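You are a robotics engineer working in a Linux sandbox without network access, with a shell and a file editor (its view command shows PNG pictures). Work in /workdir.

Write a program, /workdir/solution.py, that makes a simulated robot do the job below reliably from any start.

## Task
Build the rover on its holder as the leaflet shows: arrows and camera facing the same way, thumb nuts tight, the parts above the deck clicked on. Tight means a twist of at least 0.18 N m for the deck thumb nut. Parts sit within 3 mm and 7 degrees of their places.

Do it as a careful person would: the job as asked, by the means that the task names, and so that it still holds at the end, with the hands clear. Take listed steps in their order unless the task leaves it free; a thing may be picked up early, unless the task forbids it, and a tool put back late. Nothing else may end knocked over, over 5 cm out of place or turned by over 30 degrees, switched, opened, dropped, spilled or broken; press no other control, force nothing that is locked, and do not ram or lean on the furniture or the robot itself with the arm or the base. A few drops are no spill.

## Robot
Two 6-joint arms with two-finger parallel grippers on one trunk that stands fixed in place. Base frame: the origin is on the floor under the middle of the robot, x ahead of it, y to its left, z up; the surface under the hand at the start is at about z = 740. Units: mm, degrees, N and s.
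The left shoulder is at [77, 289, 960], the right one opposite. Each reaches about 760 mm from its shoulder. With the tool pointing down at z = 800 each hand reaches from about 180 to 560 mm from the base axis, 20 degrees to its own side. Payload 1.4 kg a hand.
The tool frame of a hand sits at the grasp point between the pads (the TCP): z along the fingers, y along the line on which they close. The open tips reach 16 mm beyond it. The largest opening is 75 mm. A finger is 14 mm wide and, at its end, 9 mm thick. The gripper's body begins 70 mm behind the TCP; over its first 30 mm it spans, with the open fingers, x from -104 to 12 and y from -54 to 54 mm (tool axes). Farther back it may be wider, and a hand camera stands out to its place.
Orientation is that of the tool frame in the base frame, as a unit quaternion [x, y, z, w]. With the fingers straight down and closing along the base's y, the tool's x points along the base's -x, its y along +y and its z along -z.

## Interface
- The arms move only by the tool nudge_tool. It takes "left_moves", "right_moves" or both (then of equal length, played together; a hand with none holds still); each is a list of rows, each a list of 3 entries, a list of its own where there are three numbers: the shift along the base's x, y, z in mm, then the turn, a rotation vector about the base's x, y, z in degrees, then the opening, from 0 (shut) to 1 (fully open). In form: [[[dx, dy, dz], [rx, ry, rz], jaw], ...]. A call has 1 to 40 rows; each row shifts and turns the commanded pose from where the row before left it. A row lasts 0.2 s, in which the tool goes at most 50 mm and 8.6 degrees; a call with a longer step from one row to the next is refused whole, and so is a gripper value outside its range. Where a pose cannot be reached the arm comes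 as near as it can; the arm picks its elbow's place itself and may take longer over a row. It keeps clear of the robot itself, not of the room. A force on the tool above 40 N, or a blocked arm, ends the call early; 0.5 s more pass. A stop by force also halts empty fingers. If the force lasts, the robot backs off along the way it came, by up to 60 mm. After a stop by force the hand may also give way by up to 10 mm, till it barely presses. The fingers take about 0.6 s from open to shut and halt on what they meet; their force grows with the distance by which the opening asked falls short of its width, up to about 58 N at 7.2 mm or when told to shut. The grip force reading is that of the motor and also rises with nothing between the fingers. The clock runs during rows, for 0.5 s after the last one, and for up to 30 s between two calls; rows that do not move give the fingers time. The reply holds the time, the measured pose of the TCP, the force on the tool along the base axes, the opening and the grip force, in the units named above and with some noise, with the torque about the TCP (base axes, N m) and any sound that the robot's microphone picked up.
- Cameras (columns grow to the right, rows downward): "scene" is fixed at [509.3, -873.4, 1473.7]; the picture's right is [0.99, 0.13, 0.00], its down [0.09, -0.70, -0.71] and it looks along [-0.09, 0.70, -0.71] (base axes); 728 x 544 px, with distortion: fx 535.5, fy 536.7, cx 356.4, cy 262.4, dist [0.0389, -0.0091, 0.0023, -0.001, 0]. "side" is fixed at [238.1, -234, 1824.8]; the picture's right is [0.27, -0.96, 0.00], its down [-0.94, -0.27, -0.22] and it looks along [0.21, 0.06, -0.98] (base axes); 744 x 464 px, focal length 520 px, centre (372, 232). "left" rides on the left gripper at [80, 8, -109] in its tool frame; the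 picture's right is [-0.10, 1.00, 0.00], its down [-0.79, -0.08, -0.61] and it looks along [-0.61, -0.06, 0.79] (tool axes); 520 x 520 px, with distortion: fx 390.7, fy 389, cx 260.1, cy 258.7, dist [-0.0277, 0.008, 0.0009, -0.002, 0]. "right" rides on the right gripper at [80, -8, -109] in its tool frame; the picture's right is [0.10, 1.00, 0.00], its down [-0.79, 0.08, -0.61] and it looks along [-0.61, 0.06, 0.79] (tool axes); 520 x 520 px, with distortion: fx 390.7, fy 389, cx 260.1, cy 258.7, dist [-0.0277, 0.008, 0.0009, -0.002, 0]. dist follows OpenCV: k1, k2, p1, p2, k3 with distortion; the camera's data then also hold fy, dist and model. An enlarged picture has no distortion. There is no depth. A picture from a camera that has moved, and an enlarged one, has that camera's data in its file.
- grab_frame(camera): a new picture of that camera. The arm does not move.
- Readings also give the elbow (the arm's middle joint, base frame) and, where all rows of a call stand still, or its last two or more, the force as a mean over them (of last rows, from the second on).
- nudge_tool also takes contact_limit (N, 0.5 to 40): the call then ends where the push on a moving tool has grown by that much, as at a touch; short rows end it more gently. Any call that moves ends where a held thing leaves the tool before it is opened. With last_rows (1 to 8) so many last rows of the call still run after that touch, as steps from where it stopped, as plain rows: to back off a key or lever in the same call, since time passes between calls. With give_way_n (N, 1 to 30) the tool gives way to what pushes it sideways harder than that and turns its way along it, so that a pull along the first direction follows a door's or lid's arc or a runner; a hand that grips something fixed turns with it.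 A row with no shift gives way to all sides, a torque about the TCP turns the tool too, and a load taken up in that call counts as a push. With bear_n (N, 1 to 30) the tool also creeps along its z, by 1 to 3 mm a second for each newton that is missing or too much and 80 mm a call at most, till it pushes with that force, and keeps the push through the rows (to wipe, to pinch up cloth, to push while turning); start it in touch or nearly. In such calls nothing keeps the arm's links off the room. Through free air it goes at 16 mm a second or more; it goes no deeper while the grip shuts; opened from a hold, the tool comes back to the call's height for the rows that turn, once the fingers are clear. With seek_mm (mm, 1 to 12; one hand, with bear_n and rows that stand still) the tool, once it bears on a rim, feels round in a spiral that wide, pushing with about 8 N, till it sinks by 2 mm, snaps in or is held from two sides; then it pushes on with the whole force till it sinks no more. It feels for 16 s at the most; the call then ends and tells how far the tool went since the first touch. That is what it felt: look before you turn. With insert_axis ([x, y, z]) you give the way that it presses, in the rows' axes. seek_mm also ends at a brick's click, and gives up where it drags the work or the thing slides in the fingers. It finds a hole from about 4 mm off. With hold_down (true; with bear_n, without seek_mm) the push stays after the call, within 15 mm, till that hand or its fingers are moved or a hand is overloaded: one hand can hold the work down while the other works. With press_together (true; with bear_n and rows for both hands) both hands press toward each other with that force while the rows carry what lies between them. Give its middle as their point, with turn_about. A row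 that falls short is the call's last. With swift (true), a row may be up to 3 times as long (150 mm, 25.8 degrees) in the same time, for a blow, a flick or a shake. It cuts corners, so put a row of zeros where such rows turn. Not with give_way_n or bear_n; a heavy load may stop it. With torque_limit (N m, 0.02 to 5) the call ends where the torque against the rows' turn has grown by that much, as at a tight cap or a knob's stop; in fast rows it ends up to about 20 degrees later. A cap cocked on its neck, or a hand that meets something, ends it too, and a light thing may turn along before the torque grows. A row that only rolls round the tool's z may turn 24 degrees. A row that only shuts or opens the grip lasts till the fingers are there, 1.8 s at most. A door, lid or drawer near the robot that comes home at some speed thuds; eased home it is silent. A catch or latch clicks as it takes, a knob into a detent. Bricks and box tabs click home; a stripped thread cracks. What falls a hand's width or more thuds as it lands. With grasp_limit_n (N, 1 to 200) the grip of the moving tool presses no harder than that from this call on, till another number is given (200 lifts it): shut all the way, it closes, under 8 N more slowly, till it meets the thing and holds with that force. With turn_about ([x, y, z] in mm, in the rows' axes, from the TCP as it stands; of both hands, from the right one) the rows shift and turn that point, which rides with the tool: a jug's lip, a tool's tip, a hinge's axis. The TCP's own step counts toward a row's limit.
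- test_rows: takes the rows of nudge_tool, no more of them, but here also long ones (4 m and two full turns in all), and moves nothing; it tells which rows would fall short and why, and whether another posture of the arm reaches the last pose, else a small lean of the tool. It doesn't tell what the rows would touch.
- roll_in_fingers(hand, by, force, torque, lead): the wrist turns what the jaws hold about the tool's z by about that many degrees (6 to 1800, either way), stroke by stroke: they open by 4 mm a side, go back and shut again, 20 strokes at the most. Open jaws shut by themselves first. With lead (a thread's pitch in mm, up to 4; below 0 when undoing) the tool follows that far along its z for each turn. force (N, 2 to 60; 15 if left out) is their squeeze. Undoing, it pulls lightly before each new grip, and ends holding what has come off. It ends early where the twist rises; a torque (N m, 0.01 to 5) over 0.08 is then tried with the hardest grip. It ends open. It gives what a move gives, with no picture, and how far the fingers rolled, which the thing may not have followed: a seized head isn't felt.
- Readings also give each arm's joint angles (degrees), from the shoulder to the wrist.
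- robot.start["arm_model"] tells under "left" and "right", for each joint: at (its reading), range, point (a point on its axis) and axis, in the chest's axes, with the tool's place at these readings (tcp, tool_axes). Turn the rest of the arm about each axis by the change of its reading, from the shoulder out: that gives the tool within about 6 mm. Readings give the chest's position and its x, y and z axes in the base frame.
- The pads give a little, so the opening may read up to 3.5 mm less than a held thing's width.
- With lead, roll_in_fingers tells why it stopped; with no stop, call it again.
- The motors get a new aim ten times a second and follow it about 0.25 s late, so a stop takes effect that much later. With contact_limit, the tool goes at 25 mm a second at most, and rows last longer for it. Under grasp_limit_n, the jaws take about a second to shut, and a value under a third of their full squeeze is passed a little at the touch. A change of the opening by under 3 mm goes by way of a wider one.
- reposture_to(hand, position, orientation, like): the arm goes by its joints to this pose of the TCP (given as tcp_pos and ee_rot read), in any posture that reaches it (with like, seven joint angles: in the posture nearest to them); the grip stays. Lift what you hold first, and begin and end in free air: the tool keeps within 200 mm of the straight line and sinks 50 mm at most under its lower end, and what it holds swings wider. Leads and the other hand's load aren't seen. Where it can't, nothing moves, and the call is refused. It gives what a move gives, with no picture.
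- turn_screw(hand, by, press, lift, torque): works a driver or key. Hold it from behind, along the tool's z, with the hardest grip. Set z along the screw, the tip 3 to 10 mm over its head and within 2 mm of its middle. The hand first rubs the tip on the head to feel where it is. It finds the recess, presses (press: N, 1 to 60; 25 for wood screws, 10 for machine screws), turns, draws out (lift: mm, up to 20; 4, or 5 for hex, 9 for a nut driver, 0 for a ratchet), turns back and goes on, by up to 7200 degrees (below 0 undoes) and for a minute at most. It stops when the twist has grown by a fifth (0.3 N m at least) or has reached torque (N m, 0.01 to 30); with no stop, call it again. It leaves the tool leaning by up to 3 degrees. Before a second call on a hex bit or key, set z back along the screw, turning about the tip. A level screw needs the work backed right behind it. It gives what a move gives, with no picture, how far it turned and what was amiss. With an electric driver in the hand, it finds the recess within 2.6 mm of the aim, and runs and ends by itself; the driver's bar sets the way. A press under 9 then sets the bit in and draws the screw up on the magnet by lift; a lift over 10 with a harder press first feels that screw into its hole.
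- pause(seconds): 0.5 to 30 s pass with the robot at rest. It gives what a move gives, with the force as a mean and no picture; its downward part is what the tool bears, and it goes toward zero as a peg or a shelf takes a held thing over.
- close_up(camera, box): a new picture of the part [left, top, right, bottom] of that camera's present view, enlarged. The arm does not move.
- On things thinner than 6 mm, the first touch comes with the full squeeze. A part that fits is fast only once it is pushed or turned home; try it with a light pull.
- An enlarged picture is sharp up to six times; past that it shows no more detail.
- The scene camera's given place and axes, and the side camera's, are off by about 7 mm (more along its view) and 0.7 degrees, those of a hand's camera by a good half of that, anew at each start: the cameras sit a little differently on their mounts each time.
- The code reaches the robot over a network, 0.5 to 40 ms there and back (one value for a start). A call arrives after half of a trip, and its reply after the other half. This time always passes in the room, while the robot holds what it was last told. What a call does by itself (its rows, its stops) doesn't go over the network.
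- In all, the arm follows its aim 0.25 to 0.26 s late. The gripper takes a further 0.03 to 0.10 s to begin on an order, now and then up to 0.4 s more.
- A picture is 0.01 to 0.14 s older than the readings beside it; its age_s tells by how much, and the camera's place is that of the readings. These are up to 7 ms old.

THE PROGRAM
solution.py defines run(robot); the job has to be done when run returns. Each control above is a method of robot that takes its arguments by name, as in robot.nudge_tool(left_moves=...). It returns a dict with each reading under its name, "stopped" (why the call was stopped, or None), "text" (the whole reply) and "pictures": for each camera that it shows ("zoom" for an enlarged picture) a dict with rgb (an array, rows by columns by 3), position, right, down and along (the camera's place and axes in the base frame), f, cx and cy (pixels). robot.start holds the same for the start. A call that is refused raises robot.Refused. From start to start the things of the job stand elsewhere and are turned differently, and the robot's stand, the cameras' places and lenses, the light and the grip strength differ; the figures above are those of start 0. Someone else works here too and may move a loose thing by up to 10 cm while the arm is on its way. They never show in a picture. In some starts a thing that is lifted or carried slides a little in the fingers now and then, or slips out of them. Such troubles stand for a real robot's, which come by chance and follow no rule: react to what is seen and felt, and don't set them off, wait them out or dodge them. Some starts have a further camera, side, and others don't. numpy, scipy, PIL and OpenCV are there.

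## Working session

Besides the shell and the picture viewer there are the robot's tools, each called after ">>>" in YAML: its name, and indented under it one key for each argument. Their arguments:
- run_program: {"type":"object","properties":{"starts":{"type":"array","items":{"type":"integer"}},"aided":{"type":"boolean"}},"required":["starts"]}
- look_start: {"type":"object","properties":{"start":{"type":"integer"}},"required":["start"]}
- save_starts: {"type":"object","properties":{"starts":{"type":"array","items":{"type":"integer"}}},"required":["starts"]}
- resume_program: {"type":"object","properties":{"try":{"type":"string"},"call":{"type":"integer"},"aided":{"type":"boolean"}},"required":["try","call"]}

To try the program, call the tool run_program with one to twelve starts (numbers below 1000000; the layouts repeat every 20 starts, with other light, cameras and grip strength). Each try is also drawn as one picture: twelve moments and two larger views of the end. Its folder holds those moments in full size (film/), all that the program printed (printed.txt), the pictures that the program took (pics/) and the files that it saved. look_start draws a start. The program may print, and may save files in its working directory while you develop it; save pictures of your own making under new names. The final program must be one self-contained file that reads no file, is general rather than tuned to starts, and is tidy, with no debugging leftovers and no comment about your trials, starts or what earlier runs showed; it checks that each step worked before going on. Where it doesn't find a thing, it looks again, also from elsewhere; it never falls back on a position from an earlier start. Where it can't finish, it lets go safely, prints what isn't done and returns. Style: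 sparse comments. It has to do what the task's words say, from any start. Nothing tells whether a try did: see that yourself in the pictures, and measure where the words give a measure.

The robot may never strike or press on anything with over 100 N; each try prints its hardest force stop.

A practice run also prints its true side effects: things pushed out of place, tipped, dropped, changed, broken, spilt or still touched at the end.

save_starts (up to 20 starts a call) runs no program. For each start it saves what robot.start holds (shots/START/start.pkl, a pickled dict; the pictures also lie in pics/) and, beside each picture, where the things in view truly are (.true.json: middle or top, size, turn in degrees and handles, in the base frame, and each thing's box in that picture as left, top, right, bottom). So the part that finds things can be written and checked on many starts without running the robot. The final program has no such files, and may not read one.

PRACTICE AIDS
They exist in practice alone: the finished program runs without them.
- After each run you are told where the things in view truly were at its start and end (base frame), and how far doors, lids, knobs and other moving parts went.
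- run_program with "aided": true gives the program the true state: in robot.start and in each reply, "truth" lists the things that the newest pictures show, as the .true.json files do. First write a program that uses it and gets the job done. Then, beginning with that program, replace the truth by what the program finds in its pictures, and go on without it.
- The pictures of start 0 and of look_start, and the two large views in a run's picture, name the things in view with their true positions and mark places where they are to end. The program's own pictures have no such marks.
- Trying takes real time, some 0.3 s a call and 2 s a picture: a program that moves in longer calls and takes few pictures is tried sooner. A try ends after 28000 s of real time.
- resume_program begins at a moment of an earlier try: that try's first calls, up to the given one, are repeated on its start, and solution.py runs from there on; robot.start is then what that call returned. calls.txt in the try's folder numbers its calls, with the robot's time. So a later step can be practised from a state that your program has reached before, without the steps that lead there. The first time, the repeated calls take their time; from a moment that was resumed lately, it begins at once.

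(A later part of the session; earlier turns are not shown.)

```bash
cd /workdir && ls && wc -l src/*.py tools/*.py && cat src/10_base.py src/20_shape.py src/25_parts.py
```

```text
__pycache__
dev
lib.py
pics
py
resume.txt
runs
shots
solution.py
src
start0
tools
v
    87 src/10_base.py
   137 src/20_shape.py
   142 src/25_parts.py
   260 src/30_fit.py
   128 src/35_table.py
   272 src/40_arm.py
    96 src/45_world.py
   299 src/50_plan.py
    45 src/55_steps.py
   141 src/60_survey.py
   236 src/70_skills.py
    34 src/80_main.py
     6 tools/calls.py
    59 tools/dev0.py
   127 tools/dv.py
     5 tools/ed.py
    61 tools/harness.py
    24 tools/kin0.py
     8 tools/lay.py
    16 tools/mont.py
    12 tools/plot.py
     7 tools/show.py
  2202 total
"""Builds the rover: finds the parts by fitting their shapes to camera pictures, then fits them in the leaflet's order."""
import functools
import itertools

import cv2
import numpy as np
from scipy.ndimage import distance_transform_edt
from scipy.optimize import least_squares
from scipy.spatial import ConvexHull, cKDTree
from scipy.spatial.transform import Rotation

TABLE = 740.0
UP = np.array([0.0, 0.0, 1.0])
DEG = np.pi / 180


# ---------------------------------------------------------------- poses

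def spin(axis, degrees):
    """Rotation matrices about a coordinate axis, for one angle or an array of them."""
    a = np.asarray(degrees, float) * DEG
    i, j = (axis + 1) % 3, (axis + 2) % 3
    R = np.zeros(a.shape + (3, 3))
    R[..., axis, axis] = 1
    R[..., i, i] = R[..., j, j] = np.cos(a)
    R[..., j, i] = np.sin(a)
    R[..., i, j] = -np.sin(a)
    return R


def pose(p=(0, 0, 0), R=np.eye(3)):
    p, R = np.asarray(p, float), np.asarray(R, float)
    T = np.zeros(np.broadcast_shapes(p.shape[:-1], R.shape[:-2]) + (4, 4))
    T[..., :3, :3], T[..., :3, 3], T[..., 3, 3] = R, p, 1
    return T


def flat(x, y, z, yaw=0.0):
    return pose((x, y, z), spin(2, yaw))


def inv(T):
    R = np.swapaxes(T[..., :3, :3], -1, -2)
    return pose(-(R @ T[..., :3, 3:])[..., 0], R)


def apply(T, X):
    return np.asarray(X, float) @ np.swapaxes(T[..., :3, :3], -1, -2) + (T[:3, 3] if T.ndim == 2 else T[..., None, :3, 3])


def shifted(T, d):
    T = T.copy()
    T[..., :3, 3] += d
    return T


def twist_pose(v):
    """Pose from a shift in mm and a rotation vector in degrees."""
    v = np.asarray(v, float)
    return pose(v[..., :3], Rotation.from_rotvec(v[..., 3:] * DEG).as_matrix())


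def pose_twist(T):
    return np.concatenate([T[..., :3, 3], Rotation.from_matrix(T[..., :3, :3]).as_rotvec() / DEG], -1)


def yaw_of(T):
    return np.arctan2(T[1, 0] - T[0, 1], T[0, 0] + T[1, 1]) / DEG


def angle(a, b):
    return np.arccos(np.clip(np.sum(unit(a) * unit(b), -1), -1, 1)) / DEG


def norm(v):
    return np.linalg.norm(v, axis=-1)


def unit(v):
    v = np.asarray(v, float)
    return v / np.maximum(norm(v), 1e-9)[..., None]


def wrap(a, period=360.0):
    return (a + period / 2) % period - period / 2


# ---------------------------------------------------------------- shapes

COLOURS = ['wood', 'black', 'grey', 'white', 'steel', 'green', 'blue', 'red', 'yellow', 'beech', 'any']


class Solid:
    """A convex piece of one colour. Its edges are 'all' used, only the 'outline', that of its 'walls', or 'none'."""

    def __init__(self, points, colour, edges='all'):
        hull = ConvexHull(np.asarray(points, float))
        self.points, self.colour, self.kind = hull.points[hull.vertices], colour, edges
        self.planes = np.unique(hull.equations.round(5), axis=0)
        self.faces = np.concatenate([hull.points[hull.simplices], hull.equations[:, None, :3]], 1)
        face, side = np.nonzero(hull.neighbors > np.arange(len(hull.simplices))[:, None])
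        a, b = hull.equations[face, :3], hull.equations[hull.neighbors[face, side], :3]
        ends = [hull.points[hull.simplices[face, (side + k) % 3]] for k in (1, 2)]
        bend = angle(a, b)
        level = np.maximum(np.abs(a[:, 2]), np.abs(b[:, 2])) > 0.9999
        keep = (bend > 0.3) & (edges != 'none') & ~(level & (edges == 'walls'))
        self.edges = np.stack(ends + [a, b], 1)[keep]
        self.sharp = (bend[keep] > 40) & (edges == 'all')

    def moved(self, T):
        return Solid(apply(T, self.points), self.colour, self.kind)


class Mark:
    """A closed line on a flat face: the rim of a hole or of a printed patch."""

    def __init__(self, points, colour, normal=UP):
        self.points, self.colour, self.normal = np.asarray(points, float), colour, np.asarray(normal, float)
        n = np.tile(self.normal, (len(self.points), 1))
        self.edges = np.stack([self.points, np.roll(self.points, -1, 0), n, n], 1)
        self.sharp = np.ones(len(n), bool)

    def moved(self, T):
        return Mark(apply(T, self.points), self.colour, T[:3, :3] @ self.normal)


def ring(r, z, at=(0, 0), n=32):
    a = np.arange(n) * 2 * np.pi / n
    r = r / np.sqrt(np.cos(np.pi / n))
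    return np.c_[at[0] + r * np.cos(a), at[1] + r * np.sin(a), np.full(n, float(z))]


def square(hx, hy, z, at=(0, 0)):
    return np.array([[at[0] + i * hx, at[1] + j * hy, z] for i, j in ((1, 1), (-1, 1), (-1, -1), (1, -1))], float)


def lathe(profile, colour, at=(0, 0), edges='all', n=32):
    return Solid(np.vstack([ring(r, z, at, n) for r, z in profile]), colour, edges)


def block(hx, hy, z0, z1, colour, at=(0, 0), round_=0.0, edges='all'):
    corners = np.vstack([square(hx - round_, hy - round_, z, at) for z in (z0 + round_, z1 - round_)])
    if round_:
        signs = np.sign(corners - corners.mean(0))
        steps = unit([s for s in itertools.product((0, 1), repeat=3) if any(s)])
        corners = (corners[:, None] + 1.04 * round_ * signs[:, None] * steps).reshape(-1, 3)
        corners = np.clip(corners, [at[0] - hx, at[1] - hy, z0], [at[0] + hx, at[1] + hy, z1])
    return Solid(corners, colour, 'outline' if round_ and edges == 'all' else edges)


class Shape:
    """Solids and marks that move as one body."""

    def __init__(self, pieces):
        self.pieces = pieces
        self.solids = [p for p in pieces if isinstance(p, Solid)]
        self.edges = np.concatenate([p.edges for p in pieces])
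        self.sharp = np.concatenate([p.sharp for p in pieces])
        owner = np.concatenate([np.full(len(p.edges), i) for i, p in enumerate(pieces)])
        self.middles = np.array([p.points.mean(0) for p in pieces])[owner]
        self.colours = np.array([COLOURS.index(p.colour) for p in pieces])[owner]
        self.points = np.vstack([s.points for s in self.solids])
        self.centre = (self.points.min(0) + self.points.max(0)) / 2
        self.radius = norm(self.points - self.centre).max()
        self.balls = np.array([[*s.points.mean(0), norm(s.points - s.points.mean(0)).max()] for s in self.solids])

    @functools.lru_cache(maxsize=None)
    def skin(self, spacing):
        """Points spread over the surface, with their normals and colours."""
        faces = np.concatenate([s.faces for s in self.solids])
        colours = np.concatenate([np.full(len(s.faces), COLOURS.index(s.colour)) for s in self.solids])
        sides = faces[:, 1:3] - faces[:, :1]
        area = np.cumsum(norm(np.cross(sides[:, 0], sides[:, 1]))) / 2
        k = np.searchsorted(area, np.arange(0, area[-1], spacing ** 2))
        u = np.arange(len(k))[:, None] * [0.7548777, 0.5698403] % 1
        u = np.where(u.sum(1, keepdims=True) > 1, 1 - u, u)
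        X, normals, colours = faces[k, 0] + np.einsum('ij,ijk->ik', u, sides[k]), faces[k, 3], colours[k]
        for mark in self.pieces:
            if isinstance(mark, Mark):
                sense = np.cross(mark.edges[:, 1] - mark.points, X[:, None] - mark.points) @ mark.normal
                on = (np.abs((X - mark.points[0]) @ mark.normal) < 0.2) & (np.abs(np.sign(sense).sum(1)) == len(mark.points))
                colours[on] = COLOURS.index(mark.colour)
        bare = self.gap(X + 0.3 * normals) > 0
        return X[bare], normals[bare], colours[bare]

    @functools.lru_cache(maxsize=None)
    def cloud(self, spacing):
        """Corners and surface points, for keeping clear of."""
        X, normals, _ = self.skin(spacing)
        X = np.vstack([self.points, X[normals[:, 2] > -0.9] if self.radius > 80 else X])
        return X[np.unique(np.floor(X / (0.6 * spacing)), axis=0, return_index=True)[1]]

    def hides(self, eye, X, grow=-0.15):
        """Which of the points X lie behind or inside the body, seen from eye."""
        rays, to = X - eye, self.balls[:, :3] - eye
        near = np.sum(to * to, 1)[:, None] - (to @ unit(rays).T) ** 2 < (self.balls[:, 3:] + max(grow, 0)) ** 2
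        out = np.zeros(len(X), bool)
        for k in np.nonzero(near.any(1))[0]:
            planes, which = self.solids[k].planes, np.nonzero(near[k] & ~out)[0]
            room = grow - planes[:, :3] @ eye - planes[:, 3]
            rate = (planes[:, :3] / (room[:, None] + 1e-9)) @ rays[which].T
            enter = rate[room < 0].min(0, initial=np.inf)
            out[which] = (enter > 1) & (enter > rate[room >= 0].max(0, initial=0))
        return out

    def gap(self, X):
        """Roughly how far the points X are from the body; below zero inside it."""
        return np.min([(X @ s.planes[:, :3].T + s.planes[:, 3]).max(-1) for s in self.solids], 0)


class Field:
    """The distance to a shape, looked up on a grid; it levels off at the margin."""

    def __init__(self, shape, cell, margin):
        self.low, self.cell = shape.points.min(0) - margin, cell
        axes = [np.arange(low, high + margin, cell) for low, high in zip(self.low, shape.points.max(0))]
        outside = np.array([shape.gap(layer) > cell / 4 for layer in np.stack(np.meshgrid(*axes, indexing='ij'), -1)])
        self.values = np.minimum(cell * distance_transform_edt(outside), margin - cell).astype(np.float32)

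    def __call__(self, X):
        index = (X * np.float32(1 / self.cell) + np.float32(0.5 - self.low / self.cell)).astype(np.int32)
        return self.values.take(np.ravel_multi_index(np.moveaxis(index, -1, 0), self.values.shape, mode='clip'))


# ---------------------------------------------------------------- the kit

X_AXIS, Y_AXIS = np.eye(3)[:2]
Z_TO_Y = pose(R=spin(0, -90))
PLATE = 4.0
CHASSIS_TOP = TABLE + 28
STUDS = [spin(2, way)[:, 0] * 87 for way in (270, 30, 150)]
STUD_TOP = 55.0
DECK_TOP = 44.0
PINS = [(i * 22, 52 + j * 14) for i in (-1, 1) for j in (-1, 1)]


def plate(colour, arrow):
    """The six-sided plate of chassis and deck, its top at z = 0, its arrow pointing along -y."""
    rim = []
    for k in range(6):
        sides = spin(2, [90 + 60 * k, 150 + 60 * k])[:, :2, 0]
        corner = np.linalg.solve(sides, np.roll([95, 103], k) - 6.2)
        rim += list(corner + 6.2 * spin(2, np.linspace(90, 150, 4) + 60 * k)[:, :2, 0])
    return [Solid([[x, y, z] for x, y in rim for z in (0, -PLATE)], colour),
            Mark([[-11, -arrow, 0.1], [11, -arrow, 0.1], [0, -arrow - 20, 0.1]], 'yellow')]


def pocket(T, hx, hy, height):
    walls = []
    for k, (a, b) in enumerate([(hx, hy), (hy, hx)] * 2):
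        section = ((b, 0), (b + 2.65, 0), (b + 2.65, height), (b + 1.4, height), (b, height - 2.1))
        wall = Solid([[x, y, z] for x in (-a - 2.65, a + 2.65) for y, z in section], 'blue')
        walls.append(wall.moved(T @ flat(0, 0, 0, 90 * k)))
    return walls


def peg(half, z0, z1, colour, at=(0, 0)):
    return Solid(np.vstack([square(half, half, z0, at), square(half, half, z1 - 2.4, at),
                            square(half - 1.2, half - 1.2, z1, at)]), colour)


def drive_pieces():
    def axle(y):
        return pose((-11, y, 12.45)) @ Z_TO_Y

    roller = lathe([(2.9, -8.5), (4.5, -3), (4.5, 3), (2.9, 8.5)], 'black', edges='outline', n=10)
    roller = roller.moved(pose((23.15, 0, 0), spin(0, 90)))
    spoke = block(4.7, 2.7, -2.9, 2.9, 'white', (20.7, 0), edges='outline')
    pieces = [block(22.4, 17.4, 0, 24.7, 'black', round_=1.5),
              lathe([(3.7, 17.4), (3.7, 27.8)], 'yellow', edges='walls', n=12).moved(axle(0)),
              lathe([(18.45, 27.8), (18.45, 46.9)], 'white', n=24).moved(axle(0))]
    for k in range(12):
        row = axle(32.9 if k % 2 else 42.9) @ flat(0, 0, 0, 30 * k)
        pieces += [roller.moved(row), spoke.moved(row @ flat(0, 0, 0, 30))]
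    return pieces


def finger(side, gap):
    levels = ((15.4, -7.3, 2.75, 0.2, 2.5), (-11.2, -28.4, 7.6, 0.7, 4), (-58.5, -78, 27.1, 5.3, 10))
    cuts = [[[x, side * (gap / 2 + y), z] for x, y in ((6.8, 0), (6.8, front), (back, inner), (back, outer))]
            for z, back, front, inner, outer in levels]
    return [Solid(cuts[k] + cuts[k + 1], 'black', 'walls') for k in (0, 1)]


@functools.lru_cache(maxsize=None)
def hand_shape(gap):
    """What a hand's camera sees of that hand."""
    return Shape(finger(-1, gap) + finger(1, gap) + [block(58, max(54, gap / 2 + 27), -100, -55, 'black', (-46, 0), edges='none')])


FINGER = Shape(finger(1, 0) + [block(7, 4.5, -20, 16, 'black', (0, 4.5))])
BODY = Shape([block(58, 54, -100, -58, 'black', (-46, 0)), lathe([(38, -100), (38, -205)], 'black', (-44, 0), n=8),
              block(45, 14, -116, -100, 'black', (30, 0)),
              block(13, 25, -26, 1, 'black').moved(pose((80, 0, -109), spin(1, -37.6)))])


class Kind:
    """A sort of thing: its shape, the ways down in which it can rest, and the turns that leave it the same or alike."""

    def __init__(self, name, pieces, downs=(-UP,), period=360, alike=0, two_ended=False):
        self.name, self.shape, self.period, self.alike = name, Shape(pieces), period, alike
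        self.colour = pieces[0].colour
        self.downs = unit(downs)
        self.twins = pose(R=spin(2, np.arange(0, 360, period or 15)))
        if two_ended:
            self.twins = np.vstack([self.twins, self.twins @ pose(2 * self.shape.centre, spin(0, 180))])

    def resting(self, down, x=0.0, y=0.0, yaw=0.0):
        """Its pose with its middle over a place on the table."""
        lean = np.cross(down, -UP)
        axis = unit(lean) if norm(lean) > 1e-6 else X_AXIS
        R = spin(2, yaw) @ Rotation.from_rotvec(axis * angle(down, -UP) * DEG).as_matrix()
        middle = R @ self.shape.centre
        return pose((x - middle[0], y - middle[1], TABLE - (self.shape.points @ R[2]).min()), R)


CHASSIS = Kind('chassis', plate('blue', 48) + pocket(flat(0, -3.9, 0), 34, 17, 8) +
               [wall for k in range(3) for wall in pocket(flat(0, 0, 0, 120 * k) @ flat(0, 72.2, 0), 23.2, 18.3, 7.6)] +
               [lathe([(3, 0), (3, STUD_TOP - 3), (2.2, STUD_TOP)], 'steel', at[:2], n=16) for at in STUDS] +
               [Mark(ring(3.5, 0, (x, 30)), 'any') for x in (-52.5, 52.5)], alike=60)
DECK = Kind('deck', plate('white', 40) + [Mark(ring(3.5, 0, at[:2]), 'any') for at in STUDS] +
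            [peg(8, 0, 23, 'white', (0, -2)), peg(4.5, 0, 10, 'white', (50, -22))] +
            [lathe([(3.55, 0), (3.55, 4)], 'yellow', at, n=16) for at in PINS] +
            [lathe([(1.6, 4), (1.6, 9.5), (0.9, 11)], 'yellow', at, n=12) for at in PINS], alike=60)
BATTERY = Kind('battery', [block(32.7, 15.85, 0, 24, 'green', round_=2.4), Mark(square(25.1, 11.1, 24.05), 'white')],
               (-UP, UP, Y_AXIS, -Y_AXIS, X_AXIS, -X_AXIS), 180)
DRIVE = Kind('wheel drive', drive_pieces(),
             ((0, -0.33, -0.94), (0, -0.33, 0.94), -Y_AXIS, Y_AXIS, (-0.94, -0.33, 0), (0.99, 0.1, 0)))
SPACER = Kind('spacer', [lathe([(8, 0), (8, 40)], 'yellow'), Mark(ring(3.55, 40), 'any'), Mark(ring(3.55, 0), 'any', -UP)],
              (-UP, X_AXIS), 0, two_ended=True)
NUT = Kind('thumb nut', [lathe([(13.75, 2), (13.75, 14.4)], 'black', edges='outline'),
                         lathe([(8, 0), (8, 2)], 'black', edges='none', n=12),
                         Mark(ring(4.75, 14.45), 'yellow'), Mark(ring(3.2, 14.45), 'any')], (-UP, UP, X_AXIS), 0)
BUTTON = Kind('stop button', [lathe([(15.05, 0), (15.05, 16.25)], 'yellow'),
                              lathe([(14.5, 19.8), (15.5, 20.8), (15.5, 26.7), (13.2, 28.8), (7.7, 30.4), (1, 31)], 'red',
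                                    edges='outline')], (-UP, UP, X_AXIS), 0)
BOARD = Kind('driver board', [block(28, 20, 0, 1.4, 'green'), block(9.7, 10, 1.4, 17.9, 'steel')] +
             [block(4, 7, 1.4, 7.7, 'white', (x, 0)) for x in (-22.1, 22.1)] +
             [block(11.3, 2, 1.4, 2.7, 'black', (0, y)) for y in (-15.5, 15.5)] +
             [Mark(ring(2.07, 1.4, (x, y - 52), 16), 'any') for x, y in PINS],
             (-UP, UP, (0, 0.86, 0.52), (0, -0.86, 0.52)), 180)
MAST = Kind('mast', [block(17, 17, 0, 30, 'grey', round_=2.9), block(8, 8, 28, 86.2, 'grey', round_=1.3),
                     peg(4.5, 86.2, 95.2, 'grey')], (-UP, X_AXIS, (0.98, 0, 0.19)), 90)
CAMERA = Kind('camera', [block(12.6, 12.6, 0, 16.8, 'black', round_=2), block(17, 8, 16.8, 46, 'black', (0, 2.4), 2),
                         lathe([(7, -13.5), (7, -5.6)], 'black', n=20).moved(pose((0, 0, 31.6)) @ Z_TO_Y)],
              (-UP, UP, X_AXIS, -X_AXIS, (0, 1, 0.07), -Y_AXIS), alike=180)
REST = Kind('wheel rest', [block(115, 20, 0, 20, 'wood')], period=180)
KIT = {BATTERY: 1, DRIVE: 3, SPACER: 3, NUT: 3, BUTTON: 1, BOARD: 1, MAST: 1, CAMERA: 1}
WEIGHTS = {BATTERY: 1.0, DRIVE: 0.9, DECK: 1.2, MAST: 0.4, CAMERA: 0.3}

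# Where each part can be pinched: the point, the axis along which the fingers close, the width, and a cost.
PINCHES = {
    BATTERY: [((0, 0, 18), Y_AXIS, 31.7, 0), ((0, 0, 12), Y_AXIS, 31.7, 0.1), ((0, 0, 18), X_AXIS, 65.4, 1.5),
              ((0, 0, 12), UP, 24, 0.2)],
    DRIVE: [((0, 7, 17.5), X_AXIS, 44.8, 0), ((0, -3, 17.5), X_AXIS, 44.8, 0.3), ((-11, 14.8, 17.5), Y_AXIS, 64.5, 0.7),
            ((-11, 37.9, 14), X_AXIS, 55, 1.0), ((4, 5, 12.35), UP, 24.7, 0.2)],
    SPACER: [((0, 0, 29), Y_AXIS, 16, 0), ((0, 0, 20), Y_AXIS, 16, 0.15)],
    DECK: [((0, -2, 11.5), X_AXIS, 16, 0), ((0, -2, 11.5), Y_AXIS, 16, 0)],
    NUT: [((0, 0, 10.5), Y_AXIS, 27.5, 0)],
    BUTTON: [((0, 0, 11), Y_AXIS, 30.5, 0), ((0, 0, 16), Y_AXIS, 30.5, 0.4)],
    BOARD: [((0, 0, 12.5), Y_AXIS, 20, 0), ((0, 0, 14), X_AXIS, 19.4, 0.4)],
    MAST: [((0, 0, 66), Y_AXIS, 16, 0), ((0, 0, 50), Y_AXIS, 16, 0.1), ((0, 0, 20), Y_AXIS, 34, 0.3)],
    CAMERA: [((0, 2.4, 30), X_AXIS, 34, 0), ((0, -1.5, 31.6), Y_AXIS, 23.9, 0.5)],
}
```

```bash
cd /workdir && cat src/30_fit.py
```

```text
# ---------------------------------------------------------------- fitting shapes to pictures

def ramp(x, low, high):
    return np.clip((x - low) / (high - low), 0, 1)


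def hues(rgb):
    """Red against green, green against blue, and brightness, all as logarithms."""
    t = np.log(cv2.GaussianBlur(rgb.astype(np.float32), (0, 0), 0.8) + 8)
    return np.stack([t[..., 0] - t[..., 1], t[..., 1] - t[..., 2], t[..., 1]], -1)


def wood_hue(pictures):
    """The table's hues as one camera shows them."""
    h = np.vstack([hues(p['rgb'])[::4, ::4].reshape(-1, 3) for p in pictures])
    h = h[(h[:, 0] > 0.03) & (h[:, 0] < 0.3) & (h[:, 1] > 0.15) & (h[:, 1] < 0.5) & (h[:, 2] > 4.6)]
    return np.median(h, 0) if len(h) > 200 else np.array([0.13, 0.28, 5.2])


class View:
    """An undistorted picture, the camera's pose, its wood hues, and the (shape, pose) pairs that hide things in it."""

    def __init__(self, picture, T, wood, blockers=()):
        self.rgb, self.T, self.wood, self.blockers = picture['rgb'], T, wood, list(blockers)
        self.f = np.array([picture['f'], picture.get('fy', picture['f'])], float)
        self.c = np.array([picture['cx'], picture['cy']]) - 0.5
        self.size = np.array(self.rgb.shape[1::-1])
        self.cache = {}

    def project(self, X):
        C = apply(inv(self.T), X)
        return C[..., :2] / np.maximum(C[..., 2:], 1.0) * self.f + self.c

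    def rays(self, uv):
        d = (np.asarray(uv, float) - self.c) / self.f
        return np.concatenate([d, np.ones(d.shape[:-1] + (1,))], -1) @ self.T[:3, :3].T

    def at_height(self, uv, z):
        d = self.rays(uv)
        return self.T[:3, 3] + d * ((z - self.T[2, 3]) / np.minimum(d[..., 2:], -1e-3))

    def scale(self, X):
        return self.f[0] / max(apply(inv(self.T), X)[2], 1.0)

    def inside(self, uv, margin=0):
        return np.all((uv >= margin) & (uv <= self.size - 1 - margin), -1)

    def hidden(self, X, blockers=(), grow=1.0):
        out = np.zeros(len(X), bool)
        for shape, T in self.blockers + list(blockers):
            back = inv(T)
            out |= shape.hides(apply(back, self.T[:3, 3]), apply(back, X), grow)
        return out

    def cover(self, items, grow=0):
        """The pixels that the (shape, pose) pairs take up."""
        mask = np.zeros(self.rgb.shape[:2], np.uint8)
        for shape, T in items:
            for solid in shape.solids:
                X = apply(T, solid.points)
                X = X[apply(inv(self.T), X)[:, 2] > 5]
                if len(X) > 2:
                    corners = self.project(X).clip(-9999, 9999).round().astype(np.int32)
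                    cv2.fillConvexPoly(mask, cv2.convexHull(corners), 1)
        return cv2.dilate(mask, np.ones((2 * grow + 1,) * 2, np.uint8)) > 0

    def shares(self):
        """How far each pixel could be each of the colours, from 0 to 1."""
        if 'shares' not in self.cache:
            a, b, light = np.moveaxis(hues(self.rgb) - self.wood.astype(np.float32), -1, 0)
            woody = (np.abs(a) < 0.07) & (np.abs(b) < 0.06) & (light > -0.6)
            light = light - (np.percentile(light[woody], 65) - 0.04 if woody.mean() > 0.08 else 0)
            green, blue, red = ramp(-a, 0.2, 0.32) * ramp(b, -0.25, -0.1), ramp(-b, 0.42, 0.55), ramp(a, 0.25, 0.45)
            yellow = ramp(b - 2 * a.clip(max=0), 0.15, 0.25) * ramp(b, -0.08, 0) * ramp(a, -0.25, -0.18) * (1 - red)
            plain = np.clip(1 - green - blue - red - yellow, 0, 1)
            dark, pale = ramp(-light, 0.6, 0.9), ramp(-b, 0.07, 0.15)
            wood = plain * (1 - pale) * (1 - dark)
            self.cache['shares'] = np.array([
                wood, plain * np.maximum(dark, pale * ramp(-light, 0.15, 0.45)),
                plain * pale * ramp(light, -1.2, -0.9) * ramp(-light, -0.2, 0.05), plain * pale * ramp(light, -1.05, -0.65),
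                plain - wood, green, blue, red, yellow, wood * ramp(b + a, 0.1, 0.16), np.ones_like(a)], np.float32)
        return self.cache['shares']

    def tones(self, blur):
        """The picture in a space where steps of hue count more than steps of shade."""
        if blur not in self.cache:
            t = np.log(cv2.GaussianBlur(self.rgb.astype(np.float32), (0, 0), blur) + 40)
            self.cache[blur] = t @ np.array([[0.4, 1.1, -0.8], [0.4, -1.1, -0.8], [0.2, 0, 1.6]], np.float32)
        return self.cache[blur]

    def contrast(self, blur):
        """Edge strength from 0 to 1 in eight directions, widened by about blur pixels."""
        if ('edges', blur) not in self.cache:
            fine = max(0.8, blur / 3)
            t = self.tones(fine)
            gx, gy = (cv2.Sobel(t, cv2.CV_32F, *d, scale=fine / 3) for d in ((1, 0), (0, 1)))
            xx, xy, yy = (cv2.transform(product, np.ones((1, 3))) for product in (gx * gx, gx * gy, gy * gy))
            maps = []
            for c, s in spin(2, np.arange(8) * 22.5)[:, :2, 0].tolist():
                along = xx * (c * c) + xy * (2 * c * s) + yy * (s * s)
                share = along / (xx + yy + 1e-6)
                m = along / (along + 0.02) * share * share * share
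                m = cv2.dilate(m, cv2.getStructuringElement(cv2.MORPH_ELLIPSE, (int(blur) | 1,) * 2))
                maps.append(cv2.GaussianBlur(m, (0, 0), blur / 2))
            self.cache['edges', blur] = np.array(maps)
        return self.cache['edges', blur]


def look_up(image, uv):
    maps = uv.reshape(-1, 2).astype(np.float32)
    pad = -len(maps) % 256
    maps = np.vstack([maps, np.zeros((pad, 2), np.float32)]).reshape(-1, 256, 2)
    out = cv2.remap(image, maps, None, cv2.INTER_LINEAR, borderMode=cv2.BORDER_REPLICATE)
    return out.reshape((-1,) + image.shape[2:])[:uv.size // 2].reshape(uv.shape[:-1] + image.shape[2:])


def pick_pixels(view, maps, which, uv):
    u, v = (np.clip(uv[..., i].round().astype(int), 0, view.size[i] - 1) for i in (0, 1))
    return maps[which, v, u]


def edge_points(view, shape, T, count=300, blockers=(), margin=3):
    """Points on the visible edges: place in the shape, pixel, outward normal in the picture, colour."""
    eye = apply(inv(T), view.T[:3, 3])
    E = shape.edges
    front = np.einsum('ij,ikj->ik', eye - E[:, 0], E[:, 2:]) > 0
    use = np.nonzero((front[:, 0] != front[:, 1]) | (front.all(1) & shape.sharp))[0]
    ends = view.project(apply(T, E[use, :2].reshape(-1, 3))).reshape(-1, 2, 2)
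    lengths = norm(np.diff(ends.clip(-100, view.size + 100), axis=1)[:, 0]) + 1e-6
    total = np.cumsum(lengths)
    s = np.arange(0.5, total[-1], max(2.0, total[-1] / (2 * count))) if len(use) else np.zeros(0)
    k = np.searchsorted(total, s)
    X = E[use[k], 1] + (E[use[k], 0] - E[use[k], 1]) * ((total[k] - s) / lengths[k])[:, None]
    uv = view.project(apply(T, X))
    keep = np.nonzero(view.inside(uv, margin))[0]
    keep = keep[~view.hidden(apply(T, X[keep]), blockers)]
    keep = keep[~shape.hides(eye, X[keep])]
    k, X, uv = k[keep], X[keep], uv[keep]
    normal = unit((ends[k, 1] - ends[k, 0])[:, ::-1] * [1, -1])
    outward = np.sum(normal * (uv - view.project(apply(T, shape.middles[use[k]]))), 1)
    return X, uv, normal * np.where(outward < 0, -1, 1)[:, None], shape.colours[use[k]]


def face_points(view, shape, T, fineness=10):
    """Points on the faces turned to the camera: place in the world, colour, and the area in mm2 that each shows."""
    spacing = shape.radius / fineness
    X, normals, colours = shape.skin(spacing)
    eye = apply(inv(T), view.T[:3, 3])
    facing = np.sum(normals * unit(eye - X), 1)
    keep = np.nonzero((facing > 0.05) & (colours != COLOURS.index('any')))[0]
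    keep = keep[~shape.hides(eye, X[keep])]
    return apply(T, X[keep]), colours[keep], facing[keep] * spacing ** 2


def find_edges(view, uv, normal, colours, reach):
    """The offset along each normal to the likeliest edge within reach, and how clear that edge is."""
    step = max(0.5, reach / 12)
    blur = 0.8 if step < 1.2 else 1.6
    s = np.arange(-int((reach + 2) / step), int((reach + 2) / step) + 1) * step
    line = uv[:, None] + s[:, None] * normal[:, None]
    side = normal[:, None, ::-1] * [1, -1]
    tones = view.tones(blur)
    g = norm(sum(look_up(tones, line + k * side + normal[:, None] * blur) -
                 look_up(tones, line + k * side - normal[:, None] * blur) for k in (-2, 0, 2)) / 3)
    peak = np.zeros_like(g, bool)
    peak[:, 1:-1] = (g[:, 1:-1] >= g[:, :-2]) & (g[:, 1:-1] > g[:, 2:])
    within = pick_pixels(view, view.shares(), colours[:, None], line - 2 * normal[:, None])
    clear = g * g / (g * g + 0.012) * peak * view.inside(line, 1) * (0.3 + 0.7 * within)
    best = np.argmax(clear * np.sqrt(g) * np.exp(-(s / reach) ** 2), 1).clip(1, len(s) - 2)
    a, b, c = (g[np.arange(len(g)), best + k] for k in (-1, 0, 1))
    fine = np.clip((a - c) / np.minimum(2 * (a - 2 * b + c), -1e-6), -0.5, 0.5)
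    return s[best] + fine * step, clear[np.arange(len(g)), best]


def pixel_slopes(view, T, X, normal):
    """How the points move along their normals as the pose twists (in its own axes)."""
    M = inv(view.T) @ T
    C = apply(M, X)
    n = normal * view.f
    d = (np.c_[n, -np.sum(n * C[:, :2], 1) / C[:, 2]] / C[:, 2:]) @ M[:3, :3]
    return np.c_[d, np.cross(X, d) * DEG]


def information(T, shift, turn, axes=np.eye(3), about=(0, 0, 0)):
    """Prior on a twist of T, from the spreads of its shift (of the point about) and its turn along the given axes."""
    R = axes.T @ T[:3, :3]
    A = np.block([[R, R @ np.cross(np.asarray(about, float), np.eye(3)) * DEG], [np.zeros((3, 3)), R]])
    A = A / np.r_[np.broadcast_to(shift, 3), np.broadcast_to(turn, 3)][:, None]
    return A.T @ A


class Fit:
    """A fitted pose, the picture's information on it, and the shares of its edges found, colours matched, faces seen."""

    def __init__(self, view, shape, T, blockers=(), info=np.zeros((6, 6)), found=0.0):
        self.T, self.info, self.found = T, info, found
        X, colours, area = face_points(view, shape, T)
        uv = view.project(X)
        shown = area * (view.inside(uv) & ~view.hidden(X, blockers))
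        self.area = shown.sum()
        self.seen = self.area / max(area.sum(), 1)
        self.match = shown @ pick_pixels(view, view.shares(), colours, uv) / max(self.area, 1)
        self.score = self.found * self.match


def refine(view, shape, T, prior, centre=None, blockers=(), reaches=(8, 5, 4, 3, 2.5), count=300):
    """Pull the shape's edges onto those in the view; prior is the information on a twist away from centre."""
    centre = T if centre is None else centre
    for reach in reaches:
        X, uv, normal, colours = edge_points(view, shape, T, count, blockers)
        if len(X) < 8:
            return Fit(view, shape, T, blockers)
        offset, clear = find_edges(view, uv, normal, colours, reach)
        J = pixel_slopes(view, T, X, normal)
        away, step = pose_twist(inv(centre) @ T), np.zeros(6)
        for width in np.array([1, 0.6, 0.4, 0.3]) * reach + 0.3:
            w = clear * min(1, 40 / len(X)) / (1 + ((offset - J @ step) / width) ** 2) ** 2 / (0.4 + 0.08 * reach) ** 2
            info = J.T @ (J * w[:, None])
            step = np.linalg.solve(info + prior, J.T @ (w * offset) - prior @ away)
        T = T @ twist_pose(step)
    near = np.abs(offset - J @ step) < np.clip(0.4 * view.scale(T[:3, 3]), 1.0, 2.0)
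    return Fit(view, shape, T, blockers, info, np.mean(np.minimum(2 * clear, 1) * near))


def slide(view, shape, poses, span, taken=(), level=True):
    """Shift each pose by up to span mm to where colours and edges suit best; gives the poses, the best first."""
    scale = view.scale(apply(poses[0], shape.centre))
    step = int(np.clip(max(span * scale / 16, shape.radius * scale / 50), 1, 8))
    n = max(1, int(span * scale / step))
    g = np.arange(-n, n + 1) * step
    blank = view.cover(view.blockers + list(taken))[::step, ::step]

    def windows(maps, unknown):
        maps = np.pad(np.where(blank, np.float32(unknown), maps[:, ::step, ::step]),
                      [(0, 0)] + [(2 * n + 1, 2 * n + 1)] * 2, constant_values=unknown)
        return np.lib.stride_tricks.sliding_window_view(maps, (2 * n + 1,) * 2, (1, 2))

    def gather(maps, which, uv, weights):
        u, v = np.clip(np.round(uv / step).astype(int) + n + 1, 0, np.array(maps.shape[2:0:-1]) - 1).T
        return np.einsum('i,ijk->jk', (weights / weights.sum()).astype(np.float32), maps[which, v, u])

    shares, edges = windows(view.shares(), 0.45), windows(view.contrast(min(2 * step, 8)), 0.1)
    bare = View(dict(rgb=view.rgb, f=view.f[0], fy=view.f[1], cx=view.c[0] + 0.5, cy=view.c[1] + 0.5), view.T, view.wood)
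    results = []
    for T in poses:
        X, colours, area = face_points(view, shape, T, 7)
        _, uv, normal, _ = edge_points(bare, shape, T, 100, margin=-span * scale)
        if len(uv) < 8 or not len(X):
            continue
        which = np.round(np.arctan2(normal[:, 1], normal[:, 0]) * 8 / np.pi).astype(int) % 8
        score = gather(edges, which, uv, np.ones(len(uv))) + gather(shares, colours, view.project(X), area)
        score *= 1 - 0.03 * (g[:, None] ** 2 + g ** 2) / (span * scale) ** 2
        j, i = np.unravel_index(np.argmax(score), score.shape)
        middle = apply(T, shape.centre)
        across = view.T[:3, :3] @ [g[i], g[j], 0] / view.scale(middle)
        moved = view.at_height(view.project(middle + across), middle[2]) - middle if level else across
        results.append((score[j, i], shifted(T, moved)))
    return [T for _, T in sorted(results, key=lambda r: -r[0])] or list(poses)
```

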